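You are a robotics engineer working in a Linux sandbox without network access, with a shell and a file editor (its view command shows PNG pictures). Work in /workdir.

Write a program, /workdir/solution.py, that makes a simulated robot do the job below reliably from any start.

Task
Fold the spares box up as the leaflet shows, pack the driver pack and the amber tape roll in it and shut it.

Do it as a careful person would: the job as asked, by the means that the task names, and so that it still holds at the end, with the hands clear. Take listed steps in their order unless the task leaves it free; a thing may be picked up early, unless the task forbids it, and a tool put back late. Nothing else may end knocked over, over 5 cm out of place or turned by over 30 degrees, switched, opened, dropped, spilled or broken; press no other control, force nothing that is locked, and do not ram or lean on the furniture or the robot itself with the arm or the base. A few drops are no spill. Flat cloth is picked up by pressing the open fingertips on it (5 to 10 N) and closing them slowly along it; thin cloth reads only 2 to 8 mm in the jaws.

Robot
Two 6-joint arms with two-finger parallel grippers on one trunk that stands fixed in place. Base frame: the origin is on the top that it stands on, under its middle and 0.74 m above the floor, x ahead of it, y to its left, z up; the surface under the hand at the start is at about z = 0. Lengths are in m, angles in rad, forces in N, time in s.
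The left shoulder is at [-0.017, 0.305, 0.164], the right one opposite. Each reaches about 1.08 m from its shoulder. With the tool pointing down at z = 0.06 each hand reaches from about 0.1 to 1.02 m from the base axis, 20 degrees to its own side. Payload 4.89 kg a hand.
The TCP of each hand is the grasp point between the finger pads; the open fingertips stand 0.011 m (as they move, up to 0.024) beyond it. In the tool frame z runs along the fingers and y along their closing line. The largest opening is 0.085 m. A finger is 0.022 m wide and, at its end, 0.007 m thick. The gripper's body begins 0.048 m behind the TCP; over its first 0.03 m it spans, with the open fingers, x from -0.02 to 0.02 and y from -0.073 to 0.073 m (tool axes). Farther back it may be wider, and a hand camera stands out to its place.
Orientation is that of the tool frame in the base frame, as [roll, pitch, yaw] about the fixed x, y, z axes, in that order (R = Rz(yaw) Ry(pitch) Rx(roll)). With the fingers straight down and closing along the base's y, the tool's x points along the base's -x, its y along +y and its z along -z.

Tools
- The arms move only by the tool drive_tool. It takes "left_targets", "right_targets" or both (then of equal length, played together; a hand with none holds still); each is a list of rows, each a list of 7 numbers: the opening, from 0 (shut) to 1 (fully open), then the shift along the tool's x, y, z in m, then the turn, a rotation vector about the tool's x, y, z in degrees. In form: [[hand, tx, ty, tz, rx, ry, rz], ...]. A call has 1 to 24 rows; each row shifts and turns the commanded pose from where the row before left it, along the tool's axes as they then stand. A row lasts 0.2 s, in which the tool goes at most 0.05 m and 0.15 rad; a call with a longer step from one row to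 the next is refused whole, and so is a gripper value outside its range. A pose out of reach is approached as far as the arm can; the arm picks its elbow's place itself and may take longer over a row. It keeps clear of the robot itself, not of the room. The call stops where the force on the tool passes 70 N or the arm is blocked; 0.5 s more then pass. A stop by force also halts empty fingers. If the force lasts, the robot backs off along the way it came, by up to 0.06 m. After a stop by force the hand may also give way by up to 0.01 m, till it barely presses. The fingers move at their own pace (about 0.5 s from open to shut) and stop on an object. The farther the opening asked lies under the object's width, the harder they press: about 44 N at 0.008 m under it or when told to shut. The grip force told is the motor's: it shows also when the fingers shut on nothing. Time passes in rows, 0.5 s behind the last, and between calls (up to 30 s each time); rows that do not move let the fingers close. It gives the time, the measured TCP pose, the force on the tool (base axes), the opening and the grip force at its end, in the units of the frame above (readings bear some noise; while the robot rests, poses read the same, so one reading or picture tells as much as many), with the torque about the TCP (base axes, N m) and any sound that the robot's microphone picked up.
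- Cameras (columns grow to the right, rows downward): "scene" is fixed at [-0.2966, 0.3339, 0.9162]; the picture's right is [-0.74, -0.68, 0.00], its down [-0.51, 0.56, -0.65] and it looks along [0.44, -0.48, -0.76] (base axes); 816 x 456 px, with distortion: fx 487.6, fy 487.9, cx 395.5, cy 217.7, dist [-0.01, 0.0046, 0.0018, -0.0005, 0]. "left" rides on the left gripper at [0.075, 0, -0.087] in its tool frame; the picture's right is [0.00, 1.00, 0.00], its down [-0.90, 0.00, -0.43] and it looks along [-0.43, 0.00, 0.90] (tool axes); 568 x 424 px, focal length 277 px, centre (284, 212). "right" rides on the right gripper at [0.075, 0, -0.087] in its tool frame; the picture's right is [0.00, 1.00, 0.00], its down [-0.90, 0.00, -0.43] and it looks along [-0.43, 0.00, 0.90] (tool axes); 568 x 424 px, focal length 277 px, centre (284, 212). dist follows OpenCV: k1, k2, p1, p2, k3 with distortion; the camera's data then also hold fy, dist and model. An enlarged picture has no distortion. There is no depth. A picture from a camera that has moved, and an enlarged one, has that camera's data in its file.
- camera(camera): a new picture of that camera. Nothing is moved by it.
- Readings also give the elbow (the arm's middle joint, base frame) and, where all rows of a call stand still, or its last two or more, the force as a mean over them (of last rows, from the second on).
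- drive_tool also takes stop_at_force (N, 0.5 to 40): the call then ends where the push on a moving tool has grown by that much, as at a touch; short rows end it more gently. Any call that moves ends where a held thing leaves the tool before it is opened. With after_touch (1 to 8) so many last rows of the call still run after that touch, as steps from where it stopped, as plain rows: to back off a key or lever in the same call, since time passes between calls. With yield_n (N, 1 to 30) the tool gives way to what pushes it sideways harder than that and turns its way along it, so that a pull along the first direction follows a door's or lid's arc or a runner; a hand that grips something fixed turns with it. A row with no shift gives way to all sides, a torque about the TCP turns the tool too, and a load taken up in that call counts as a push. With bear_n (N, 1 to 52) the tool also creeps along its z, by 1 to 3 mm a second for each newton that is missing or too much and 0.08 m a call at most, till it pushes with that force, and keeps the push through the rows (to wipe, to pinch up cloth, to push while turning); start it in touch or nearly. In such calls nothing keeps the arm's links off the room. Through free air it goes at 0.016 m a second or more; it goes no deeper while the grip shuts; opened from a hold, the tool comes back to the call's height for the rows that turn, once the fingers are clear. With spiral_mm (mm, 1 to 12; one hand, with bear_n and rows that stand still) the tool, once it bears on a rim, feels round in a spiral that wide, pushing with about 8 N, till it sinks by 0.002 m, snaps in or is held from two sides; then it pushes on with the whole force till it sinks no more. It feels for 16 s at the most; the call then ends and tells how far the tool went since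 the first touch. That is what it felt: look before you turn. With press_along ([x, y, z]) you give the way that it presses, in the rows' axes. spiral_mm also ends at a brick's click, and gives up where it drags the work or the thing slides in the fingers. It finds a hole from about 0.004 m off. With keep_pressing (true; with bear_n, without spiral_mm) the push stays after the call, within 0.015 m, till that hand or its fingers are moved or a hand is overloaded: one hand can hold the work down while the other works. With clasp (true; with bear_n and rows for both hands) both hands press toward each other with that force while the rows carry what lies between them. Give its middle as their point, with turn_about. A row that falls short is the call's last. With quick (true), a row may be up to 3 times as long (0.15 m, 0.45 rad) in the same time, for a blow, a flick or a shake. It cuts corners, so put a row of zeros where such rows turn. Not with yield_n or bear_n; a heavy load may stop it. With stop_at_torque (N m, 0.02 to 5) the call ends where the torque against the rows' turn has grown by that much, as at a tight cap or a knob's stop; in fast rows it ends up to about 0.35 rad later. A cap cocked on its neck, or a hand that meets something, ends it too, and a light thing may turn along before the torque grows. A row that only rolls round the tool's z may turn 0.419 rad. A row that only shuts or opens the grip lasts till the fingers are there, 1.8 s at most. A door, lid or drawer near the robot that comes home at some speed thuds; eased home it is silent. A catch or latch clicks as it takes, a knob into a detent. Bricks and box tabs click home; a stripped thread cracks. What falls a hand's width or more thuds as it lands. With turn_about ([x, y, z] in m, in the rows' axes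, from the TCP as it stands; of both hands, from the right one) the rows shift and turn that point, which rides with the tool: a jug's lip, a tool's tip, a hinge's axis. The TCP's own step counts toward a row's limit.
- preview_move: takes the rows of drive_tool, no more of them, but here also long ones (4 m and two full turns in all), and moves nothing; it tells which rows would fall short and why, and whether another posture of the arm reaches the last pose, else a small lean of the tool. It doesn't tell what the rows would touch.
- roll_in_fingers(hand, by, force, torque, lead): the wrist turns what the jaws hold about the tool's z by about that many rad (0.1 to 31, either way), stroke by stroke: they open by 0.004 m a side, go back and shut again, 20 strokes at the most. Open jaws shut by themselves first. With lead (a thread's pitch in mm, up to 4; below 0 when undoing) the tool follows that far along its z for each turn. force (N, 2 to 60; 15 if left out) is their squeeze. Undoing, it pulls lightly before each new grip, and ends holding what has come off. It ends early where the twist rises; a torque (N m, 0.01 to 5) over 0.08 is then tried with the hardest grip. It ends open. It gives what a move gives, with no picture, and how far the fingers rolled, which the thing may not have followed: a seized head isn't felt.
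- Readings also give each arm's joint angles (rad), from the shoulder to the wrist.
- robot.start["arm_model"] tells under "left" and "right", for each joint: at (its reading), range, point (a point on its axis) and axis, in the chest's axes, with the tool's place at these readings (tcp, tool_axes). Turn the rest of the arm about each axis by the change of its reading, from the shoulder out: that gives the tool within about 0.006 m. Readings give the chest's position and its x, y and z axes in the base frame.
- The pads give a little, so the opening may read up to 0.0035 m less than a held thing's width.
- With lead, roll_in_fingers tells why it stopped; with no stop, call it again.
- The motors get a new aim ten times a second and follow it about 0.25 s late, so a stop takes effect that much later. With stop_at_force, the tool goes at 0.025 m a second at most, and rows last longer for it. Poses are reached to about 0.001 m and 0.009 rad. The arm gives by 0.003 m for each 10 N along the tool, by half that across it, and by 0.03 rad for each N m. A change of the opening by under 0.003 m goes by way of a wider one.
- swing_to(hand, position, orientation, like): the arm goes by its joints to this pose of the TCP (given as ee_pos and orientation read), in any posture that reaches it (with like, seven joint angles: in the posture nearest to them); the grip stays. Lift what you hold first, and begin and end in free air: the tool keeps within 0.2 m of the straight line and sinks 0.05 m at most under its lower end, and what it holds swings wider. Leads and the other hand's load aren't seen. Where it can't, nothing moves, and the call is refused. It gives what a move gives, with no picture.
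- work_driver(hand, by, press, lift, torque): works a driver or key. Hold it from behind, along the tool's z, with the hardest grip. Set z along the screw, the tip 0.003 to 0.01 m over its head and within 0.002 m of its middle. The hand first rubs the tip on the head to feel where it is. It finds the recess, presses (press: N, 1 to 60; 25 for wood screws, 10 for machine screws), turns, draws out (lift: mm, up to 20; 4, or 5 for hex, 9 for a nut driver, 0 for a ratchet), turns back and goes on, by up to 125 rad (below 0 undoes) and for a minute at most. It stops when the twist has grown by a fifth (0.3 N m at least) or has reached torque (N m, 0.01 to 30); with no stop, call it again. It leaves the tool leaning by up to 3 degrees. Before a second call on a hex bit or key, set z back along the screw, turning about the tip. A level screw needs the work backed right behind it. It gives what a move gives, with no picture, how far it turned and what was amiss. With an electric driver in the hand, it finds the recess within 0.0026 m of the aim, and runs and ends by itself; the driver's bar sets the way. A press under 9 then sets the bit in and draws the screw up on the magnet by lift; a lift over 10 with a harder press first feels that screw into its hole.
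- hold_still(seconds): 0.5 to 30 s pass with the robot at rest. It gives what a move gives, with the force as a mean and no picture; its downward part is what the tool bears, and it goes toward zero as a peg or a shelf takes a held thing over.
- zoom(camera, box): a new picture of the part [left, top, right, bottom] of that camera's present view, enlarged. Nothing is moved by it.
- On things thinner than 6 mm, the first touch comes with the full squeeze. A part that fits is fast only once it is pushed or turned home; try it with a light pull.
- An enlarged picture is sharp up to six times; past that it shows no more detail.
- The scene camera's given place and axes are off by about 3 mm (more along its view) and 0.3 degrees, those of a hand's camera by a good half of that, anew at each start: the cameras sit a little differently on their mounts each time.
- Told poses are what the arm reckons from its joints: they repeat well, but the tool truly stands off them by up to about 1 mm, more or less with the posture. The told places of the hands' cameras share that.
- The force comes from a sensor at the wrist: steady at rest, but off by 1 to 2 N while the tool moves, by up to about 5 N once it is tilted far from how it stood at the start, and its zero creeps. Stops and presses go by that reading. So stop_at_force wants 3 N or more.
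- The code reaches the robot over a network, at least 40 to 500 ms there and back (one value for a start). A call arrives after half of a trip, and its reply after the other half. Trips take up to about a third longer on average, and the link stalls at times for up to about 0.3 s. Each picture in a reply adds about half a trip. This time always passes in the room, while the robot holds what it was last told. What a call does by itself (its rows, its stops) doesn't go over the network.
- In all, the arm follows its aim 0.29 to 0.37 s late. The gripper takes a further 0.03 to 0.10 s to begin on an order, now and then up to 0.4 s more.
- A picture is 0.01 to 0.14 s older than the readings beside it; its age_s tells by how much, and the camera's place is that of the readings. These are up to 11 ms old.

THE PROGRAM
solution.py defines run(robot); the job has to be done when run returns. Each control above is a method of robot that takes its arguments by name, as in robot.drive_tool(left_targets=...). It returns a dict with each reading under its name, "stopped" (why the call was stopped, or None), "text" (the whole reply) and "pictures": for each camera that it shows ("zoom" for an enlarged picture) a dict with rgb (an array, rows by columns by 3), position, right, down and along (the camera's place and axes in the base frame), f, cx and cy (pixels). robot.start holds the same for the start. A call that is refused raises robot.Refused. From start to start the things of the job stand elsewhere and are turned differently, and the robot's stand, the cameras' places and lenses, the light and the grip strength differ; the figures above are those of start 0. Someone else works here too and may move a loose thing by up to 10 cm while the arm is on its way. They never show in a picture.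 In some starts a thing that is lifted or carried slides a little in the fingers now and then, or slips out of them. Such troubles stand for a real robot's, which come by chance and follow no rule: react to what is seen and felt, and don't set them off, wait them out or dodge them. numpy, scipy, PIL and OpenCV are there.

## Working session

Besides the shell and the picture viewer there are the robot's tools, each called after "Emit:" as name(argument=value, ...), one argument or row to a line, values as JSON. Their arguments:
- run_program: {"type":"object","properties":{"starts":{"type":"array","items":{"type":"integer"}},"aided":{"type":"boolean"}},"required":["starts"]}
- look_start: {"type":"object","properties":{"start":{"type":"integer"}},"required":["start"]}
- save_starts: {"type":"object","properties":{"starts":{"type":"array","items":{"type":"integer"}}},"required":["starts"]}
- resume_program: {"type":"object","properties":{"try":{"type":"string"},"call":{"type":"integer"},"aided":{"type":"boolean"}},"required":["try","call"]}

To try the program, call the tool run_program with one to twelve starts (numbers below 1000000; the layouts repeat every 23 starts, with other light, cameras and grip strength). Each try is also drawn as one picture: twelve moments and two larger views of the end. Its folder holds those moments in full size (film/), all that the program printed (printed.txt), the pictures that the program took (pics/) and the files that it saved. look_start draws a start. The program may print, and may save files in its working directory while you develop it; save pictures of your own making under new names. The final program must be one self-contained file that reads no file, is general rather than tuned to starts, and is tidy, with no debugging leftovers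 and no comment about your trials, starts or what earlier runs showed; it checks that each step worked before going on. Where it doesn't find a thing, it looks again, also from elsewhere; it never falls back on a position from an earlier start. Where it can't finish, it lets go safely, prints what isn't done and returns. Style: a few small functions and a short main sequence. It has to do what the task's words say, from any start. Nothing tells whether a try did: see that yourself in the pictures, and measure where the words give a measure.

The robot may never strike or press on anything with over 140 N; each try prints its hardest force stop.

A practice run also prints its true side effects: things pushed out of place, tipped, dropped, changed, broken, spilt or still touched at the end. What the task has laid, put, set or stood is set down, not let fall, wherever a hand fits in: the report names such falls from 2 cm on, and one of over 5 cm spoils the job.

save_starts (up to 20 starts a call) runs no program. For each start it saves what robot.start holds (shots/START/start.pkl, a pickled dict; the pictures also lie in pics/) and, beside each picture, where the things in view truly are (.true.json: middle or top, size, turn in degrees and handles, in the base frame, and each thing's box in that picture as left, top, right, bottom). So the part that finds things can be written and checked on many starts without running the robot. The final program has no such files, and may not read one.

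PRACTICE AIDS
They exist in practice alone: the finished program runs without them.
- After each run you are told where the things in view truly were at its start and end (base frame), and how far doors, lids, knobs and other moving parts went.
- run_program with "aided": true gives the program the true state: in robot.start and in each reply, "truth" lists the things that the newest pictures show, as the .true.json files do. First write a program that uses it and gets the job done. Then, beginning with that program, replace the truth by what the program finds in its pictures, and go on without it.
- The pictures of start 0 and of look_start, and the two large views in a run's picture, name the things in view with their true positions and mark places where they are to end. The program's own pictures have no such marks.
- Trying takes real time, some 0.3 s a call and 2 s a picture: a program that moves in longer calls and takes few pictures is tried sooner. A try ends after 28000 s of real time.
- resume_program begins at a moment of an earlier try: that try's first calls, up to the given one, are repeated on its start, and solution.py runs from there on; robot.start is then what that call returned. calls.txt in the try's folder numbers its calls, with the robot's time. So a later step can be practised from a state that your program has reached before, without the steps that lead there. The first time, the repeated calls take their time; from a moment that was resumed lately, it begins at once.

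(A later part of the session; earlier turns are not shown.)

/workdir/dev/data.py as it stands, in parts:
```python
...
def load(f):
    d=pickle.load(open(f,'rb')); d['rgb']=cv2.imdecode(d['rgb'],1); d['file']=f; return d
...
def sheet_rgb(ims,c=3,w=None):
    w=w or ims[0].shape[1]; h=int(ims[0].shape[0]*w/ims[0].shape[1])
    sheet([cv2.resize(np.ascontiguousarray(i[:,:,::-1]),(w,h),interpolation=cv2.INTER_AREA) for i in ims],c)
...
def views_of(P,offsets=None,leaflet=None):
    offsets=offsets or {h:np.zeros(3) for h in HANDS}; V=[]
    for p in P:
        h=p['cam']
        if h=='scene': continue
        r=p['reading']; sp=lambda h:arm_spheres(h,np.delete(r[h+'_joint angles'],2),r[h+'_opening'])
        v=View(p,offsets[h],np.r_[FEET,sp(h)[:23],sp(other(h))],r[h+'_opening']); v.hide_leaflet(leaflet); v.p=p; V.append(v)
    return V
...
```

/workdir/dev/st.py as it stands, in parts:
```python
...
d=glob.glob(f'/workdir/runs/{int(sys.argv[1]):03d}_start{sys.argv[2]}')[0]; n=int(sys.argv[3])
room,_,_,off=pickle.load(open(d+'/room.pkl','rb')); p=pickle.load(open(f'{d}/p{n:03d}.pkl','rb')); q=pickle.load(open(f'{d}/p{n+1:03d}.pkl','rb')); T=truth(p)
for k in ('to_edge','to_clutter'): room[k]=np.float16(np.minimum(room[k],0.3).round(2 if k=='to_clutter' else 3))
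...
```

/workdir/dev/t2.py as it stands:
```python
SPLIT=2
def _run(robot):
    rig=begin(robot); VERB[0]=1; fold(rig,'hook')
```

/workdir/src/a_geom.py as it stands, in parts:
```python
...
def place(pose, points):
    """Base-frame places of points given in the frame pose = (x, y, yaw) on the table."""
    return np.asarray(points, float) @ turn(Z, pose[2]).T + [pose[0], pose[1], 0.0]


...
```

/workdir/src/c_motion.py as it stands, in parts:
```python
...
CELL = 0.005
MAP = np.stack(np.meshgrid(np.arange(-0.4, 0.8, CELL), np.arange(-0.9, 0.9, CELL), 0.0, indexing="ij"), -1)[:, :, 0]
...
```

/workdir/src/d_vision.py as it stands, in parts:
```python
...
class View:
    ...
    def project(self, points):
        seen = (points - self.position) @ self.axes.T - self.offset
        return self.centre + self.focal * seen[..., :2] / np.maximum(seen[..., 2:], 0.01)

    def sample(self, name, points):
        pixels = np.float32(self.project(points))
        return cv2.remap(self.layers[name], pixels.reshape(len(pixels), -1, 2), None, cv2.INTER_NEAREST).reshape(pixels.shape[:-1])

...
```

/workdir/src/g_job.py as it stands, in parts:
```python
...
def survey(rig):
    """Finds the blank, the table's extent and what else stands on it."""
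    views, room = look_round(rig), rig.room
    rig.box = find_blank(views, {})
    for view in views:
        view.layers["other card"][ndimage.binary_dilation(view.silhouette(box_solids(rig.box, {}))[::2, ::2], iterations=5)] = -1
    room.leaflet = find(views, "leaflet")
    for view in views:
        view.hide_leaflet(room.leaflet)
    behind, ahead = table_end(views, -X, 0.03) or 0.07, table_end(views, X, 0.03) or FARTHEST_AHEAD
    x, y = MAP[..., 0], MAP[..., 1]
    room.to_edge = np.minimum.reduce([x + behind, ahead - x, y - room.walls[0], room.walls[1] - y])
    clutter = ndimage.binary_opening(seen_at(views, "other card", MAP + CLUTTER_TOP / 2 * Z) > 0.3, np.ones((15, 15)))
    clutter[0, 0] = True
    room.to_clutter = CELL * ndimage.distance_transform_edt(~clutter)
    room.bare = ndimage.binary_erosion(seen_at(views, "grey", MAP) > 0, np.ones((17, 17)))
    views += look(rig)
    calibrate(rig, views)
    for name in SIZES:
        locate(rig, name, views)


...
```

Emit:
resume_program(
  try="074_start3",
  call=265,
  aided=true,
)

```text
start 3: the program ran to its end; ended at 654 s after 65 calls; force stops 0; side effects: none; picture: runs/079_start3/film.png
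truly, at the start (base frame, m): spares box middle [0.179, -0.08, 0.002], turned -146.0 degrees; driver pack middle [0.31, 0.153, 0.009], turned 61.0 degrees; spares box inside top [0.18, -0.081, 0.003], turned -146.0 degrees; amber tape roll middle [0.125, 0.164, 0.008], turned 0.0 degrees; box leaflet middle [0.539, -0.031, 0.133], turned -72.0 degrees; spares box left lid wing middle [0.383, -0.198, 0.002], turned to 0.0 degrees (shut 90.0, open 0.0); spares box left back ear middle [0.332, -0.105, 0.002], turned to 0.0 degrees (shut 90.0, open 0.0); spares box lid middle [0.297, -0.253, 0.002], turned to 0.0 degrees (shut 90.0, open 0.0); spares box left side middle [0.272, -0.016, 0.002], turned to 0.0 degrees (shut 90.0, open 0.0); spares box lid flap middle [0.352, -0.333, 0.002], turned to 0.0 degrees (shut 90.0, open 0.0); spares box back wall middle [0.24, -0.168, 0.002], turned to -0.0 degrees (shut 90.0, open 0.0)
truly, at the end (base frame, m): spares box middle [0.259, -0.077, 0.002], turned 175.0 degrees; driver pack middle [0.32, 0.46, 0.009], turned -117.0 degrees; spares box inside top [0.258, -0.079, 0.003], turned 175.0 degrees; amber tape roll middle [0.125, 0.164, 0.008], turned 0.0 degrees; spares box wall top middle [0.265, 0.001, 0.052], turned to 93.9 degrees (shut 90.0, open 0.0); spares box inner wall middle [0.264, -0.003, 0.027], turned to 85.2 degrees (shut 90.0, open 0.0); spares box front wall middle [0.265, 0.005, 0.027], turned to 89.5 degrees (shut 90.0, open 0.0); spares box left back ear middle [0.31, -0.16, 0.027], turned to 88.5 degrees (shut 90.0, open 0.0); spares box left front ear middle [0.322, -0.003, 0.027], turned to 89.6 degrees (shut 90.0, open 0.0); spares box right front ear middle [0.208, 0.006, 0.027], turned to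 89.6 degrees (shut 90.0, open 0.0); spares box back wall middle [0.25, -0.184, 0.002], turned to -0.0 degrees (shut 90.0, open 0.0); spares box right back ear middle [0.194, -0.15, 0.027], turned to 89.9 degrees (shut 90.0, open 0.0); spares box left side middle [0.345, -0.084, 0.027], turned to 89.7 degrees (shut 90.0, open 0.0); spares box right side middle [0.172, -0.07, 0.027], turned to 89.7 degrees (shut 90.0, open 0.0); spares box lid middle [0.242, -0.286, 0.002], turned to 0.0 degrees (shut 90.0, open 0.0); spares box left lid wing middle [0.343, -0.297, 0.002], turned to 0.1 degrees (shut 90.0, open 0.0)
truly, parts that move: spares box left lid wing turns from 90 (shut) to 0 (open) degrees: 0 at the start, 0 to 0.1 on the way, 0.1 at the end; spares box left back ear turns from 90 (shut) to 0 (open) degrees: 0 at the start, 0 to 88.6 on the way, 88.5 at the end; spares box lid turns from 90 (shut) to 0 (open) degrees: 0 at the start, 0 to 0.8 on the way, 0 at the end; spares box left side turns from 90 (shut) to 0 (open) degrees: 0 at the start, 0 to 90.3 on the way, 89.7 at the end; spares box lid flap turns from 90 (shut) to 0 (open) degrees: 0 at the start, 0 to 0 on the way, 0 at the end; spares box back wall turns from 90 (shut) to 0 (open) degrees: -0 at the start, -0.1 to 2.4 on the way, -0 at the end; spares box inner wall turns from 90 (shut) to 0 (open) degrees: 1.4 at the start, 1.4 to 108.7 on the way, 85.2 at the end; spares box right front ear turns from 90 (shut) to 0 (open) degrees: 83 at the start, 83 to 98.1 on the way, 89.6 at the end
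```

```bash
cd /workdir; dev/l | tail -n +13; cd dev; ./at 74 14 hook; sed -i "s/'tuck'/'hook'/" t2.py; ./b spy state res t2
```

```text
r11 e=-1,0,10 F=6,3,39 o=0 g=17 <>  RIM=97 IN=41
l12 e=0,0,0 F=0,4,2 o=33 g=2 <>  
r13 e=-2,0,10 F=4,5,35 o=0 g=17 <> 0.259 -0.078 176.0  IN=50
l14 e=0,0,1 F=0,4,1 o=27 g=2 <>  IN=52
l15 e=0,0,2 F=1,-4,8 o=23 g=6 <>  FR=89 IN=62
l16 e=0,3,2 F=2,10,7 o=20 g=24 <> 0.259 -0.078 175.0  RIM=88 IN=75
l17 e=0,3,2 F=2,9,7 o=20 g=24 <>  RIM=87 IN=76
l18 e=0,3,0 F=1,15,-4 o=10 g=27 <> 0.259 -0.076 176.0  FR=90 RIM=71 IN=109
l19 e=-1,-3,3 F=0,-10,14 o=10 g=27 <> 0.26 -0.076 176.0  
    ! t=639 left  heard: click, click 
l20 e=0,-3,11 F=4,-15,33 o=10 g=27 heard: click, click <>  RIM=80 IN=100
l21 e=1,0,-1 F=0,0,0 o=30 g=0 <>  IN=99
l22 e=0,0,-1 F=1,0,0 o=0 g=19 <>  
l23 e=0,-1,-1 F=0,0,1 o=0 g=19 <>  
l24 e=-1,1,12 F=6,-1,31 o=0 g=20 <>  RIM=94 IN=85
l25 e=0,0,0 F=0,0,0 o=0 g=19 <>  
l26 e=1,0,0 F=0,0,0 o=0 g=19 <>  
r27 e=1,0,-1 F=0,1,-1 o=0 g=21 <> 0.259 -0.077 175.0  
r28 e=0,0,-1 F=0,0,0 o=0 g=22 <>  
end t 654.4 cpu 7
214 625.5 s camera hook [  0.225   0.123 151.714] {'side-': 87, 'side+': 85, 'front ear-': 80, 'front ear+': 82, 'back ear-': 88, 'back ear+': 80}
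```

Emit:
resume_program(
  try="074_start14",
  call=214,
  aided=true,
)

```text
start 14: the program ran to its end; ended at 723 s after 65 calls; force stops 0; side effects: none; picture: runs/080_start14/film.png
truly, at the start (base frame, m): spares box middle [0.078, 0.233, 0.002], turned 158.0 degrees; driver pack middle [0.307, 0.521, 0.009], turned -8.0 degrees; spares box inside top [0.078, 0.231, 0.003], turned 158.0 degrees; amber tape roll middle [0.162, 0.622, 0.008], turned 63.0 degrees; box leaflet middle [0.492, 0.183, 0.133], turned -99.0 degrees; spares box left side middle [0.182, 0.191, 0.002], turned to -0.0 degrees (shut 90.0, open 0.0); spares box left back ear middle [0.142, 0.092, 0.002], turned to 0.0 degrees (shut 90.0, open 0.0); spares box left front ear middle [0.222, 0.291, 0.002], turned to -0.0 degrees (shut 90.0, open 0.0); spares box left lid wing middle [0.093, -0.002, 0.002], turned to 0.0 degrees (shut 90.0, open 0.0)
truly, at the end (base frame, m): spares box middle [0.225, 0.124, 0.002], turned 152.0 degrees; driver pack middle [0.307, 0.521, 0.009], turned -8.0 degrees; spares box inside top [0.225, 0.122, 0.003], turned 152.0 degrees; amber tape roll middle [0.162, 0.622, 0.008], turned 63.0 degrees; spares box left back ear middle [0.241, 0.026, 0.029], turned to 89.1 degrees (shut 90.0, open 0.0); spares box wall top middle [0.29, 0.243, 0.002], turned to 1.9 degrees (shut 90.0, open 0.0); spares box back wall middle [0.174, 0.029, 0.002], turned to 0.2 degrees (shut 90.0, open 0.0); spares box inner wall middle [0.304, 0.268, 0.002], turned to -1.2 degrees (shut 90.0, open 0.0); spares box front wall middle [0.276, 0.218, 0.002], turned to -0.7 degrees (shut 90.0, open 0.0); spares box right front ear middle [0.211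, 0.224, 0.03], turned to 83.6 degrees (shut 90.0, open 0.0); spares box left front ear middle [0.317, 0.168, 0.029], turned to 81.6 degrees (shut 90.0, open 0.0); spares box right back ear middle [0.134, 0.083, 0.03], turned to 88.7 degrees (shut 90.0, open 0.0); spares box lid middle [0.126, -0.06, 0.002], turned to 0.0 degrees (shut 90.0, open 0.0); spares box left lid wing middle [0.214, -0.112, 0.002], turned to 0.1 degrees (shut 90.0, open 0.0); spares box left side middle [0.303, 0.082, 0.027], turned to 86.1 degrees (shut 90.0, open 0.0); spares box right lid wing middle [0.035, -0.015, 0.002], turned to 0.1 degrees (shut 90.0, open 0.0)
truly, parts that move: spares box left side turns from 90 (shut) to 0 (open) degrees: -0 at the start, -0 to 86.2 on the way, 86.1 at the end; spares box left back ear turns from 90 (shut) to 0 (open) degrees: 0 at the start, 0 to 89.2 on the way, 89.1 at the end; spares box left front ear turns from 90 (shut) to 0 (open) degrees: -0 at the start, -0 to 81.7 on the way, 81.6 at the end; spares box left lid wing turns from 90 (shut) to 0 (open) degrees: 0 at the start, 0 to 0.1 on the way, 0.1 at the end; spares box right back ear turns from 90 (shut) to 0 (open) degrees: 88.8 at the start, 88.7 to 88.8 on the way, 88.7 at the end; spares box right side turns from 90 (shut) to 0 (open) degrees: 84.3 at the start, 84.1 to 84.3 on the way, 84.1 at the end; spares box back wall turns from 90 (shut) to 0 (open) degrees: 0 at the start, 0 to 0.2 on the way, 0.2 at the end; spares box lid turns from 90 (shut) to 0 (open) degrees: 0 at the start, 0 to 0.5 on the way, 0 at the end
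```

```bash
cd /workdir; dev/l | sed 's/ o=.* g=[0-9]*//'; grep -A3 "carry" runs/074_start0/log.txt | grep "<[pr]" | head; cd dev; cat > room.py <<'E'
from data import *
ims=[]
for d in sorted(glob.glob(f'/workdir/runs/{int(sys.argv[1]):03d}_start*')):
    k=d.split('start')[1]
    if sys.argv[2:] and k not in sys.argv[2:]: continue
    r,box,items,off=pickle.load(open(d+'/room.pkl','rb')); P=[load(f) for f in sorted(glob.glob(d+'/p*.pkl'))[:10]]; V=views_of(P)
    S=[]
    for v in V:
        px=np.float32(v.project(MAP)); c=cv2.remap(v.p['rgb'],px,None,cv2.INTER_LINEAR).astype(float); c[v.sample('light',MAP)==0]=np.nan; S.append(c)
    import warnings; warnings.simplefilter('ignore')
    im=np.uint8(np.nan_to_num(np.nanmedian(S,0)))
    for m,c in ((r['bare'],(0,0,255)),(r['to_edge']>0,(0,255,0)),(r['to_clutter']==0,(255,0,0))): im[m&~ndimage.binary_erosion(m)]=c
    if r['leaflet'] is not None: cv2.polylines(im,[np.int32(((place(r['leaflet'],[[-.21,0,0],[.21,0,0],[.21,.195,0],[-.21,.195,0]])-MAP[0,0])/CELL)[:,1::-1])],True,(255,0,255))
    ims.append(cv2.putText(im[::-1,::-1].copy(),k,(3,14),0,0.5,(255,0,0)))
sheet_rgb(ims,3,500)
E
python3 room.py 74
```

```text
#### /workdir/runs/080_start14
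# hook
r1 e=-1,0,0 F=0,0,0 <> 0.225 0.124 152.0  S-=86 S+=84 FE-=82? FE+=84 BE-=89 BE+=89
r2 e=-1,0,10 F=2,6,28 <>  
l3 e=1,2,0 F=1,-1,1 <>  
l4 e=1,2,2 F=3,1,11 <>  
l5 e=-1,-3,2 F=2,-16,8 <>  
l6 e=-1,-3,2 F=2,-16,8 <>  
l7 e=0,-2,1 F=-1,-11,1 <>  FR=3 RIM=5 IN=5
l8 e=0,-1,1 F=-2,-9,2 <>  FR=10 RIM=13 IN=12
l9 e=0,2,0 F=0,-1,1 <>  FR=-1 RIM=2 IN=-1
l10 e=0,2,0 F=0,-1,1 <>  
l11 e=0,1,-1 F=0,0,1 <>  
l12 e=1,2,0 F=0,-1,2 <>  
l13 e=0,2,0 F=0,-1,0 <>  
l14 e=1,1,0 F=0,-1,1 <>  
l15 e=0,1,0 F=0,-1,1 <>  
l16 e=0,1,0 F=-1,-1,1 <>  
l17 e=0,1,0 F=0,-1,1 <>  
l18 e=0,1,0 F=0,0,1 <>  
l19 e=0,1,0 F=0,0,1 <>  
l20 e=1,1,0 F=0,-1,1 <>  
l21 e=0,1,0 F=0,-2,2 <>  
l22 e=0,1,0 F=0,-2,2 <> 0.226 0.124 152.0  
l23 e=0,1,0 F=0,-1,1 <>  
l24 e=0,1,0 F=-1,0,1 <>  
l25 e=0,1,0 F=-1,0,1 <>  
l26 e=0,2,0 F=-1,0,0 <>  
l27 e=0,1,0 F=-1,-1,0 <>  
r28 e=-1,0,0 F=-1,0,0 <> 0.225 0.124 152.0  
r29 e=-1,0,0 F=-1,-1,0 <>  
end t 722.1 cpu 7
   <pack p12> [  0.035   0.102 -87.2  ] 2.9,-3.1,1.8
   <pack p13> [ 0.363  0.417 90.   ] -1.0,-3.0,0.0
   <roll p50> [ 0.292  0.201 27.4  ] 0.2,-1.0,-50.6
   <roll p51> [ 0.6    0.421 -5.6  ] 1.3,0.6,-26.6
   <pack p52> [ 0.364  0.42  89.4  ] 2.0,-4.0,-0.6
   <pack p53> [ 0.363  0.42  90.6  ] 2.0,-3.0,0.6
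   <roll p108> [0.599 0.421 2.6  ] 0.4,0.9,-18.4
   <roll p109> [0.217 0.184 1.2  ] 1.9,-0.6,-15.8
   <pack p116> [  0.64    0.739 -11.2  ] 1.2,-0.8,-89.2
   <pack p117> [  0.68    0.757 167.   ] 27.1,-36.2,89.0
```

View /workdir/tmp/a.png

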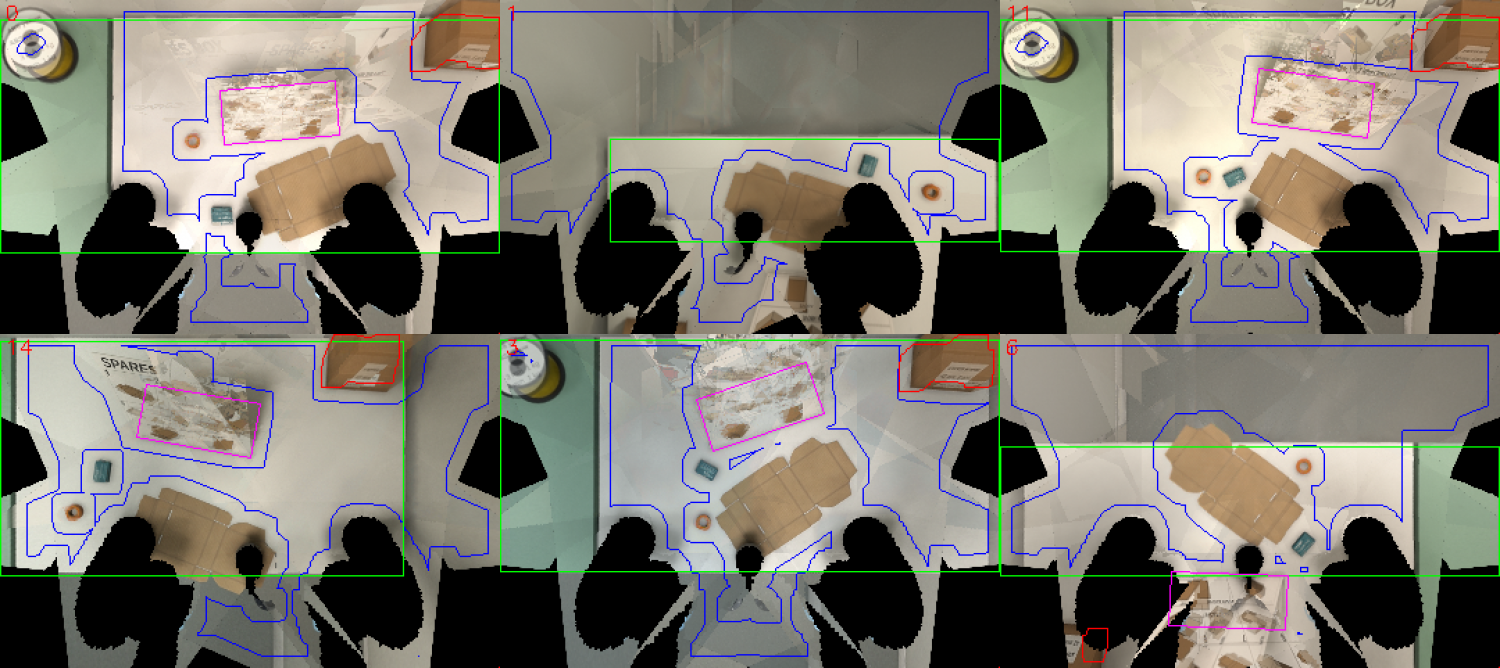

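```bash
cd /workdir; ls; wc -l src/*.py dev/*; cat dev/b; cat src/a_geom.py src/b_box.py
```

```text
__pycache__
dev
old
pics
runs
shots
solution.py
src
start0
tmp
   144 src/a_geom.py
    66 src/b_box.py
   231 src/c_motion.py
   260 src/d_vision.py
   221 src/e_strokes.py
   256 src/f_plan.py
   252 src/g_job.py
     4 dev/at
     2 dev/b
    16 dev/c1.py
    31 dev/data.py
    51 dev/dbg.py
    57 dev/fake.py
     3 dev/l
    29 dev/lay.py
    20 dev/m.py
    20 dev/p1.py
    11 dev/q.py
    20 dev/res.py
    15 dev/room.py
    22 dev/s
     8 dev/s1.py
    34 dev/simplan.py
    57 dev/spy.py
    10 dev/st.py
     2 dev/state.py
    44 dev/stub.py
     8 dev/t1.py
     3 dev/t2.py
     9 dev/t3.py
    14 dev/v1.py
    16 dev/v2.py
    13 dev/v3.py
     8 dev/zz.py
  1957 total
#!/bin/bash
cd /workdir; cat src/*.py dev/dbg.py $(for x in "$@"; do echo dev/$x.py; done) > solution.py; python3 -m py_compile solution.py
"""Fold the spares box, pack the driver pack and the amber tape roll in it, and shut it."""
import collections
import contextlib
import itertools

import cv2
import numpy as np
from scipy import ndimage
from scipy.spatial.distance import cdist
from scipy.spatial.transform import Rotation

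HANDS = ("left", "right")
X, Y, Z = np.eye(3)


class Failed(Exception):
    """A step could not be done."""


# ---------------------------------------------------------------- geometry

def turn(axis, degrees):
    return cv2.Rodrigues(np.radians(degrees) * np.asarray(axis, float))[0]


def heading(degrees):
    return np.array([np.cos(np.radians(degrees)), np.sin(np.radians(degrees)), 0.0])


def down(yaw, lean=0.0, toward=0.0):
    """Tool axes: fingers down, camera on the side `yaw`, wrist leaning by `lean` to `toward`."""
    return turn(heading(toward + 90), lean) @ turn(Z, yaw) @ np.diag([1.0, -1.0, -1.0])


def place(pose, points):
    """Base-frame places of points given in the frame pose = (x, y, yaw) on the table."""
    return np.asarray(points, float) @ turn(Z, pose[2]).T + [pose[0], pose[1], 0.0]


def local(pose, points):
    return (np.asarray(points, float) - [pose[0], pose[1], 0.0]) @ turn(Z, pose[2])


def wrap(degrees):
    return (degrees + 180.0) % 360.0 - 180.0


def other(hand):
    return HANDS[hand == "left"]


# ---------------------------------------------------------------- the arms

ARM_FOOT = np.array([0.06, -0.42, 0.164])       # right arm; the left one is its mirror image
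UPPER, FORE, SIDESTEP, WRIST, TOOL = 0.425, 0.392, 0.134, 0.1, 0.242
JOINT_LOW = np.array([-2.93, -1.62, 0.25, -1.11, 0.25, -3.0])
JOINT_HIGH = np.array([2.93, 1.92, 2.75, 4.72, 2.89, 3.0])
MIRROR = {"left": np.array([1.0, -1.0, 1.0]), "right": np.ones(3)}
FULL_OPEN, FINGER_WIDE, FINGER_THICK = 0.085, 0.022, 0.007


def tip_depth(gap):
    """How far the fingertips stand beyond the TCP at this opening."""
    return np.interp(gap, [0, 0.013, 0.026, 0.038, 0.051, 0.064, 0.075, 0.085],
                     [0.0233, 0.0237, 0.0233, 0.0222, 0.0203, 0.0174, 0.0141, 0.0104])


def joints_for(hand, p, R):
    """Elbow-up joint angles for (arrays of) tool poses; NaN where there are none."""
    m = MIRROR[hand]
    tx, tz = R[..., 0] * m, R[..., 2] * m
    w = p * m - TOOL * tz - ARM_FOOT
    with np.errstate(invalid="ignore"):
        pan = np.arctan2(w[..., 1], w[..., 0]) - np.arcsin(SIDESTEP / np.hypot(w[..., 0], w[..., 1]))
        out = np.stack([np.cos(pan), np.sin(pan), 0 * pan], -1)
        side = np.cross(Z, out)
        link = np.cross(tz, side)
        link /= np.linalg.norm(link, axis=-1, keepdims=True)
        w = w - WRIST * link
        far, high = (w * out).sum(-1), w[..., 2]
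        elbow = np.arccos((far ** 2 + high ** 2 - UPPER ** 2 - FORE ** 2) / (2 * UPPER * FORE))
        lift = np.arctan2(far, high) - np.arctan2(FORE * np.sin(elbow), UPPER + FORE * np.cos(elbow))
        pitch = lift + elbow + np.arctan2(link[..., 2], (link * out).sum(-1))
        roll = np.arctan2((np.cross(tx, link) * tz).sum(-1), -(tx * link).sum(-1))
        q = np.stack([pan, lift, elbow, pitch, np.arccos((tz * side).sum(-1)), roll], -1)
        return np.where(((q > JOINT_LOW) & (q < JOINT_HIGH)).all(-1, keepdims=True), q, np.nan)


def skeleton(hand, q):
    """Shoulder, elbow, wrist, sideways axis, wrist link, TCP and tool axes at joint angles q."""
    pan, lift, elbow, pitch, bend, roll = (q[..., i, None] for i in range(6))
    out = np.cos(pan) * X + np.sin(pan) * Y
    side = np.cross(Z, out)
    knee = ARM_FOOT + UPPER * (np.sin(lift) * out + np.cos(lift) * Z)
    wrist = knee + FORE * (np.sin(lift + elbow) * out + np.cos(lift + elbow) * Z)
    link = np.cos(pitch - lift - elbow) * out + np.sin(pitch - lift - elbow) * Z
    tz = np.cos(bend) * side + np.sin(bend) * np.cross(side, link)
    tx = -np.cos(roll) * link - np.sin(roll) * np.cross(tz, link)
    tcp = wrist + SIDESTEP * side + WRIST * link + TOOL * tz
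    m = MIRROR[hand]
    axes = np.stack([tx * m, np.cross(tz * m, tx * m), tz * m], -1)
    return (ARM_FOOT + 0 * knee) * m, knee * m, wrist * m, side * m, link * m, tcp * m, axes


def chain(a, b, radius, count):
    """Spheres (x, y, z, radius) from a to b."""
    share = np.linspace(0, 1, count)[:, None]
    centres = np.asarray(a)[..., None, :] * (1 - share) + np.asarray(b)[..., None, :] * share
    return np.concatenate([centres, np.full_like(centres[..., :1], radius)], -1)


def gripper_spheres(gap):
    """The gripper with its camera, in the tool frame."""
    half, tip = gap / 2, tip_depth(gap)
    spheres = [[0, 0, -0.072, 0.028], [0.083, 0, -0.099, 0.023], [0.055, 0, -0.115, 0.012],
               [-0.038, 0, -0.1, 0.027]]
    for s in (-1, 1):
        spheres += [[0, s * (half + 0.004), tip - 0.01, 0.012], [0, s * (half + 0.006), tip - 0.028, 0.012],
                    [0, s * (half + 0.018), tip - 0.052, 0.018], [0, s * (0.034 + half * 0.6), tip - 0.072, 0.02],
                    [0, s * (0.046 + half * 0.25), tip - 0.092, 0.021]]
    return np.array(spheres)


def arm_spheres(hand, q, gap):
    foot, knee, wrist, side, link, tcp, axes = skeleton(hand, q)
    hub, tz, grip = wrist + SIDESTEP * side, axes[..., 2], gripper_spheres(gap)
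    centres = tcp[..., None, :] + grip[:, :3] @ np.swapaxes(axes, -1, -2)
    return np.concatenate([
        chain(foot - 0.13 * Z, foot + 0.01 * Z, 0.074, 3),
        chain(foot + 0.08 * side, foot + 0.15 * side, 0.068, 2),
        chain(foot + 0.138 * side, knee + 0.138 * side, 0.055, 10)[..., 1:-1, :],
        chain(knee + 0.15 * side, knee + 0.015 * side, 0.066, 3),
        chain(knee + 0.007 * side, wrist + 0.007 * side, 0.045, 10)[..., 1:-1, :],
        chain(wrist - 0.01 * side, hub, 0.045, 4),
        chain(hub - 0.02 * link, hub + 0.06 * link, 0.045, 3),
        chain(tcp - 0.26 * tz, tcp - 0.12 * tz, 0.043, 6),
        np.concatenate([centres, np.broadcast_to(grip[:, 3:], centres[..., :1].shape)], -1)], -2)


TRUNK_LINKS, HAND_LINKS = slice(0, 13), slice(26, None)
MAST = np.concatenate([chain([-0.01, 0, 0.025], [-0.01, 0, 0.03], 0.048, 1),
                       chain([0.028, 0, 0.072], [-0.06, 0, 0.072], 0.034, 4),
                       chain([-0.02, 0, 0.1], [-0.14, 0, 0.8], 0.024, 26)])
FEET = np.concatenate([MAST] + [chain(ARM_FOOT * m - 0.15 * Z, ARM_FOOT * m, 0.078, 5) for m in MIRROR.values()])


# ---------------------------------------------------------------- the blank
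# Its frame: origin under the middle of the floor panel, y toward the lid. Outlines are in mm.

CARD = 0.003


def both_halves(half):
    return half + [(-x, y) for x, y in reversed(half)]


def cut_blank():
    """name -> (parent, a point of the crease, the way from it into the panel, outline)."""
    panels = {
        "floor": (None, (0, 0), Y, both_halves([(86.3, -81.7), (86.3, 81.7)])),
        "front": ("floor", (0, -81.7), -Y, both_halves([(87.8, -132.6), (87.8, -81.7)])),
        "rim": ("front", (0, -132.6), -Y, both_halves([(84, -139.4), (84, -132.6)])),
        "inner": ("rim", (0, -139.4), -Y, both_halves([(81, -188.3), (84, -139.4)])),
        "back": ("floor", (0, 81.7), Y, both_halves([(86.3, 81.7), (86.3, 132.6)])),
        "lid": ("back", (0, 132.6), Y, both_halves([(82.2, 132.6), (82.2, 285.6)])),
        "flap": ("lid", (0, 285.6), Y, both_halves([(76.5, 285.6), (64.7, 327.6)]))}
    for s, mark in ((-1, "-"), (1, "+")):
        wing = [(82.2, 138.2), (91, 140), (100, 146), (110, 157), (118, 171), (124, 186), (124, 262), (82.2, 278.5)]
        side = [(86.3, -78.8), (137.2, -78.8), (137.2, 78.8), (86.3, 78.8)]
        ear = [(89.3, 78.8), (135.3, 78.8), (135.3, 117), (125, 137), (89.3, 137)]
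        panels["wing" + mark] = ("lid", (s * 82.2, 222), s * X, [(s * x, y) for x, y in wing])
        panels["side" + mark] = ("floor", (s * 86.3, 0), s * X, [(s * x, y) for x, y in side])
        for e, end in ((-1, "front ear"), (1, "back ear")):
            panels[end + mark] = ("side" + mark, (s * 112, e * 78.3), e * Y, [(s * x, e * y) for x, y in ear])
    lay = lambda mm: np.c_[np.reshape(mm, (-1, 2)) / 1000, np.full(np.size(mm) // 2, CARD / 2)]
    return {name: (parent, lay(crease)[0], way, lay(outline)) for name, (parent, crease, way, outline) in panels.items()}


PANELS = cut_blank()


def panel_frame(name, folds):
    """Turn and shift that take a panel from the flat blank to where the folds (degrees) put it."""
    parent, crease, way, _ = PANELS[name]
    if parent is None:
        return np.eye(3), np.zeros(3)
    R, t = panel_frame(parent, folds)
    if not folds.get(name):
        return R, t
    bend = turn(np.cross(way, Z), folds[name])
    return R @ bend, t + R @ (crease - bend @ crease)


def folded(name, folds, points=None):
    R, t = panel_frame(name, folds)
    return (PANELS[name][3] if points is None else points) @ R.T + t


def panel_points(name, spacing):
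    outline = PANELS[name][3]
    low, high = outline.min(0), outline.max(0)
    xs, ys = (np.linspace(low[i], high[i], 2 + int((high[i] - low[i]) / spacing)) for i in (0, 1))
    return np.array([[x, y, CARD / 2] for x in xs for y in ys])


def box_spheres(pose, folds, spacing=0.018, over=0.012):
    """The card that stands higher than `over`, as small spheres."""
    points = np.concatenate([folded(name, folds, panel_points(name, spacing)) for name in PANELS])
    points = place(pose, points[points[:, 2] > over])
    return np.c_[points, np.full(len(points), 0.002)]
```

```bash
cd /workdir; cat src/c_motion.py
```

```text
# ---------------------------------------------------------------- clearance

LEAFLET_HALF, LEAFLET_TOP = 0.21, np.array([0.147, 0.265])     # from the middle of its lower edge
LEAFLET_DEEP, CLUTTER_TOP, FARTHEST_AHEAD = 0.195, 0.13, 0.73
CELL = 0.005
MAP = np.stack(np.meshgrid(np.arange(-0.4, 0.8, CELL), np.arange(-0.9, 0.9, CELL), 0.0, indexing="ij"), -1)[:, :, 0]


def gaps(spheres, obstacles):
    """Least distance to the obstacles for each set (last but one axis) of spheres."""
    if not len(obstacles) or not spheres.size:
        return np.full(spheres.shape[:-2], 1.0)
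    flat = spheres.reshape(-1, 4)
    apart = (cdist(flat[:, :3], obstacles[:, :3]) - obstacles[:, 3]).min(1) - flat[:, 3]
    return apart.reshape(spheres.shape[:-1]).min(-1)


def leaflet_gaps(spheres, leaflet):
    if leaflet is None:
        return np.full(spheres.shape[:-2], 1.0)
    x, y, z = np.moveaxis(local(leaflet, spheres[..., :3]), -1, 0)
    up = np.clip((y * LEAFLET_TOP[0] + z * LEAFLET_TOP[1]) / (LEAFLET_TOP @ LEAFLET_TOP), 0, 1)
    face = np.hypot(y - up * LEAFLET_TOP[0], z - up * LEAFLET_TOP[1])
    prop = np.hypot(np.maximum(y - LEAFLET_DEEP, 0), np.maximum(z - LEAFLET_TOP[1], 0))
    across = np.where(y * LEAFLET_TOP[1] > np.minimum(z, LEAFLET_TOP[1]) * LEAFLET_TOP[0], prop, face)
    return (np.hypot(across, np.maximum(abs(x) - LEAFLET_HALF, 0)) - spheres[..., 3]).min(-1)


def on_map(chart, points):
    """The chart's values under the points."""
    cell = np.clip(np.rint((points[..., :2] - MAP[0, 0, :2]) / CELL).astype(int), 0, np.array(chart.shape) - 1)
    return chart[cell[..., 0], cell[..., 1]]


class Room:
    """What stands round the job. Till it has been seen, the arms keep to the robot's own width."""

    def __init__(self):
        self.leaflet, self.walls = None, (-0.54, 0.54)
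        self.to_edge = self.to_clutter = np.ones(MAP.shape[:2])
        self.bare = np.zeros(MAP.shape[:2], bool)

    def gaps(self, spheres):
        x, y, z, radius = np.moveaxis(spheres, -1, 0)
        clutter = np.hypot(on_map(self.to_clutter, spheres), np.maximum(z - CLUTTER_TOP, 0))
        walls = np.minimum.reduce([y - self.walls[0], self.walls[1] - y, FARTHEST_AHEAD - x]) + 0.01
        return np.minimum((np.minimum(clutter, walls) - radius).min(-1), leaflet_gaps(spheres, self.leaflet))

    def arm_gaps(self, spheres):
        """Clearance of an arm from the room, the table, the mast and its own trunk."""
        hand, trunk = spheres[..., HAND_LINKS, None, :], spheres[..., None, TRUNK_LINKS, :]
        own = (np.linalg.norm(hand[..., :3] - trunk[..., :3], axis=-1) - hand[..., 3] - trunk[..., 3]).min((-1, -2))
        moving = spheres[..., 5:, :]
        table = (moving[..., :-10, 2] - moving[..., :-10, 3]).min(-1)
        return np.minimum.reduce([own - 0.011, table, gaps(moving, MAST), self.gaps(moving)])


def hand_spheres(poses):
    """Spheres of the gripper alone at each of these poses."""
    grips = [gripper_spheres(gap) for _, _, gap in poses]
    return np.array([np.c_[p + grip[:, :3] @ R.T, grip[:, 3]] for (p, R, _), grip in zip(poses, grips)])


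def shifted(pose, by, gap=None):
    return pose[0] + by, pose[1], pose[2] if gap is None else gap


# ---------------------------------------------------------------- motion

ASIDE = {hand: (np.array([0.38, -0.3, 0.42]) * MIRROR[hand], down(180), 0.0) for hand in HANDS}


class Rig:
    """The robot, its commanded poses (position, axes, opening) and what is known to be around it."""

    def __init__(self, robot):
        self.robot, self.reading = robot, robot.start
        self.aim = {hand: (*self.measured(hand), min(self.opening(hand), FULL_OPEN)) for hand in HANDS}
        self.box, self.offsets = None, {hand: np.zeros(3) for hand in HANDS}
        self.room, self.folds, self.clicks, self.items, self.packed = Room(), {}, 0, {}, set()
        self.random = np.random.default_rng(0)

    def measured(self, hand):
        turned = Rotation.from_euler("xyz", self.reading[hand + "_orientation"])
        return np.array(self.reading[hand + "_ee_pos"]), turned.as_matrix()

    def opening(self, hand):
        return self.reading[hand + "_opening"]

    def force(self, hand):
        return np.array(self.reading[hand + "_contact_force"])

    def joints(self, hand):
        return np.delete(self.reading[hand + "_joint angles"], 2)

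    def spheres(self, hand):
        return arm_spheres(hand, self.joints(hand), self.aim[hand][2])

    def drive(self, hand, path, step=0.045, swing=0.14):
        """Takes the hand through the poses, at most `step` metres and `swing` rad a row."""
        todo, jolts = fine_steps([self.aim[hand]] + list(path), step, swing), 0
        for _ in range(len(todo) + 5):
            rows, last = rows_through(self.aim[hand], todo[:24])
            self.reading = self.robot.drive_tool(**{hand + "_targets": rows})
            stop, mate_aim = self.reading["stopped"] or "", self.aim[other(hand)]
            self.clicks += self.reading["text"].count("click")
            if not stop and "out of reach" not in self.reading["text"]:
                self.aim[hand], todo = last, todo[24:]
                if not todo:
                    return
                continue
            for each in HANDS if stop else [hand]:
                self.aim[each] = (*self.measured(each), self.aim[each][2])
            # Slow work on the card goes on after a jolt. Card that bends between the fingers is
            # reported as lost, so the callers check their grip themselves.
            jolts += "force" in stop
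            if not ("left the tool" in stop or "force" in stop and step < 0.02 and jolts < 3):
                break
            if np.linalg.norm(self.aim[other(hand)][0] - mate_aim[0]) > 0.003:
                self.drive(other(hand), [mate_aim], 0.002)
            reached = np.argmin([np.linalg.norm(p - self.aim[hand][0]) for p, _, _ in todo[:24]])
            todo = fine_steps([self.aim[hand]] + todo[reached:], step / (1 + jolts), swing)
        raise Failed(f"the {hand} arm was held up ({stop or 'out of reach'})")

    def wait(self, seconds):
        self.reading = self.robot.hold_still(seconds=seconds)

    def obstacles(self, but=None):
        things = [[[*pose[:2], 0.0, 0.045]] for name, pose in self.items.items() if name != but]
        return np.concatenate([np.zeros((0, 4)), *things] + ([box_spheres(self.box, self.folds)] if self.box is not None else []))

    def route(self, hand, goal):
        """Joint angles along a clear way to the goal, or None."""
        start, end = joints_for(hand, *self.aim[hand][:2]), joints_for(hand, *goal[:2])
        start = self.joints(hand) if np.isnan(start).any() else start
        if np.isnan(end).any():
            return None
        things, mate = self.obstacles(), self.spheres(other(hand))

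        def clearance(q):
            spheres = arm_spheres(hand, q, goal[2])
            low = spheres[..., -10:, 2].min(-1) - 0.02
            return np.minimum.reduce([self.room.arm_gaps(spheres), gaps(spheres, mate),
                                      gaps(spheres[..., 20:, :], things), low])

        at_ends = clearance(np.array([start, end]))
        for stops in self.detours(hand, goal, start, end) if gaps(arm_spheres(hand, end, goal[2]), mate) > 0.008 else []:
            corners = np.array([start, *stops, end])
            if np.isnan(corners).any():
                continue
            q = np.concatenate([np.linspace(a, b, 2 + int(abs(b - a).max() / 0.05))[1:] for a, b in zip(corners, corners[1:])])
            need = np.minimum.reduce([np.full(len(q), 0.025)] + [
                gap - 0.003 + 0.03 * abs(q - edge).max(1) for gap, edge in zip(at_ends, (start, end))])
            if (clearance(q[::5]) >= need[::5]).all() and (clearance(q) >= need).all():
                return q
        return None

    def detours(self, hand, goal, start, end):
        yield []
        over = lambda pose, z: joints_for(hand, np.r_[pose[0][:2], max(z, pose[0][2])], pose[1])
        for z in (0.13, 0.18, 0.25, 0.33):
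            yield [over(self.aim[hand], z), over(goal, z)]
        for spread in np.linspace(0.1, 0.7, 200):
            z = self.random.uniform(0.1, 0.35)
            a, b = over(self.aim[hand], z), over(goal, z)
            a, b = np.where(np.isnan(a), start, a), np.where(np.isnan(b), end, b)
            middle = (a + b) / 2 + spread * self.random.normal(size=6) * [1, 0.7, 0.7, 0, 0, 0]
            middle[3] = middle[1] + middle[2]
            middle = np.clip(middle, JOINT_LOW, JOINT_HIGH)
            yield [a, np.r_[middle[:5], a[5]], np.r_[middle[:5], b[5]], b]

    def travel(self, hand, goal):
        """Goes to the goal through free air; tells whether there was a way."""
        if np.linalg.norm(self.aim[hand][0] - goal[0]) + 0.1 * np.linalg.norm(angle_between(self.aim[hand], goal)) < 3e-4:
            return True
        q = self.route(hand, goal)
        if q is None:
            return False
        tcp, axes = skeleton(hand, q)[5:]
        self.drive(hand, thinned([self.aim[hand]] + [(p, R, goal[2]) for p, R in zip(tcp, axes)]))
        if np.linalg.norm(self.measured(hand)[0] - goal[0]) > 0.0025:
            self.aim[hand] = (*self.measured(hand), goal[2])
            self.drive(hand, [goal])
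        return True

    def gather(self, goals):
        """Takes the hands to these poses one after the other; a hand without one, or in the way, steps aside."""
        goals = {**ASIDE, **goals}
        for blocker in (None, *HANDS):
            if blocker:
                self.travel(blocker, shifted(ASIDE[blocker], 0, self.aim[blocker][2]))
            first = other(blocker or "right")
            if [self.travel(hand, goals[hand]) for hand in (first, other(first), first)][1:] == [True, True]:
                return
        raise Failed("the arms have no clear way")


def angle_between(a, b):
    return Rotation.from_matrix(a[1].T @ b[1]).as_rotvec()


def rows_through(pose, path):
    """Rows for drive_tool, rounded so that no error adds up, and the pose at which they end."""
    rows = []
    for goal in path:
        shift = np.round(pose[1].T @ (goal[0] - pose[0]), 4)
        spin = np.round(np.degrees(angle_between(pose, goal)), 1)
        rows.append([float(value) for value in (np.clip(goal[2] / FULL_OPEN, 0, 1), *shift, *spin)])
        pose = pose[0] + pose[1] @ shift, pose[1] @ turn(spin, 1), goal[2]
    return rows, pose


def fine_steps(path, step, swing):
    steps = []
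    for a, b in zip(path, path[1:]):
        spin = angle_between(a, b)
        count = int(np.ceil(max(np.linalg.norm(b[0] - a[0]) / step, np.linalg.norm(spin) / swing, 1)))
        for share in np.arange(1, count + 1) / count:
            steps.append((a[0] + share * (b[0] - a[0]), a[1] @ Rotation.from_rotvec(share * spin).as_matrix(), b[2]))
    return steps


def thinned(path):
    """Leaves out the poses that one row can skip."""
    kept = [path[0]]
    for pose, following in zip(path[1:], path[2:]):
        if np.linalg.norm(following[0] - kept[-1][0]) > 0.045 or np.linalg.norm(angle_between(kept[-1], following)) > 0.14:
            kept.append(pose)
    return kept[1:] + [path[-1]]
```

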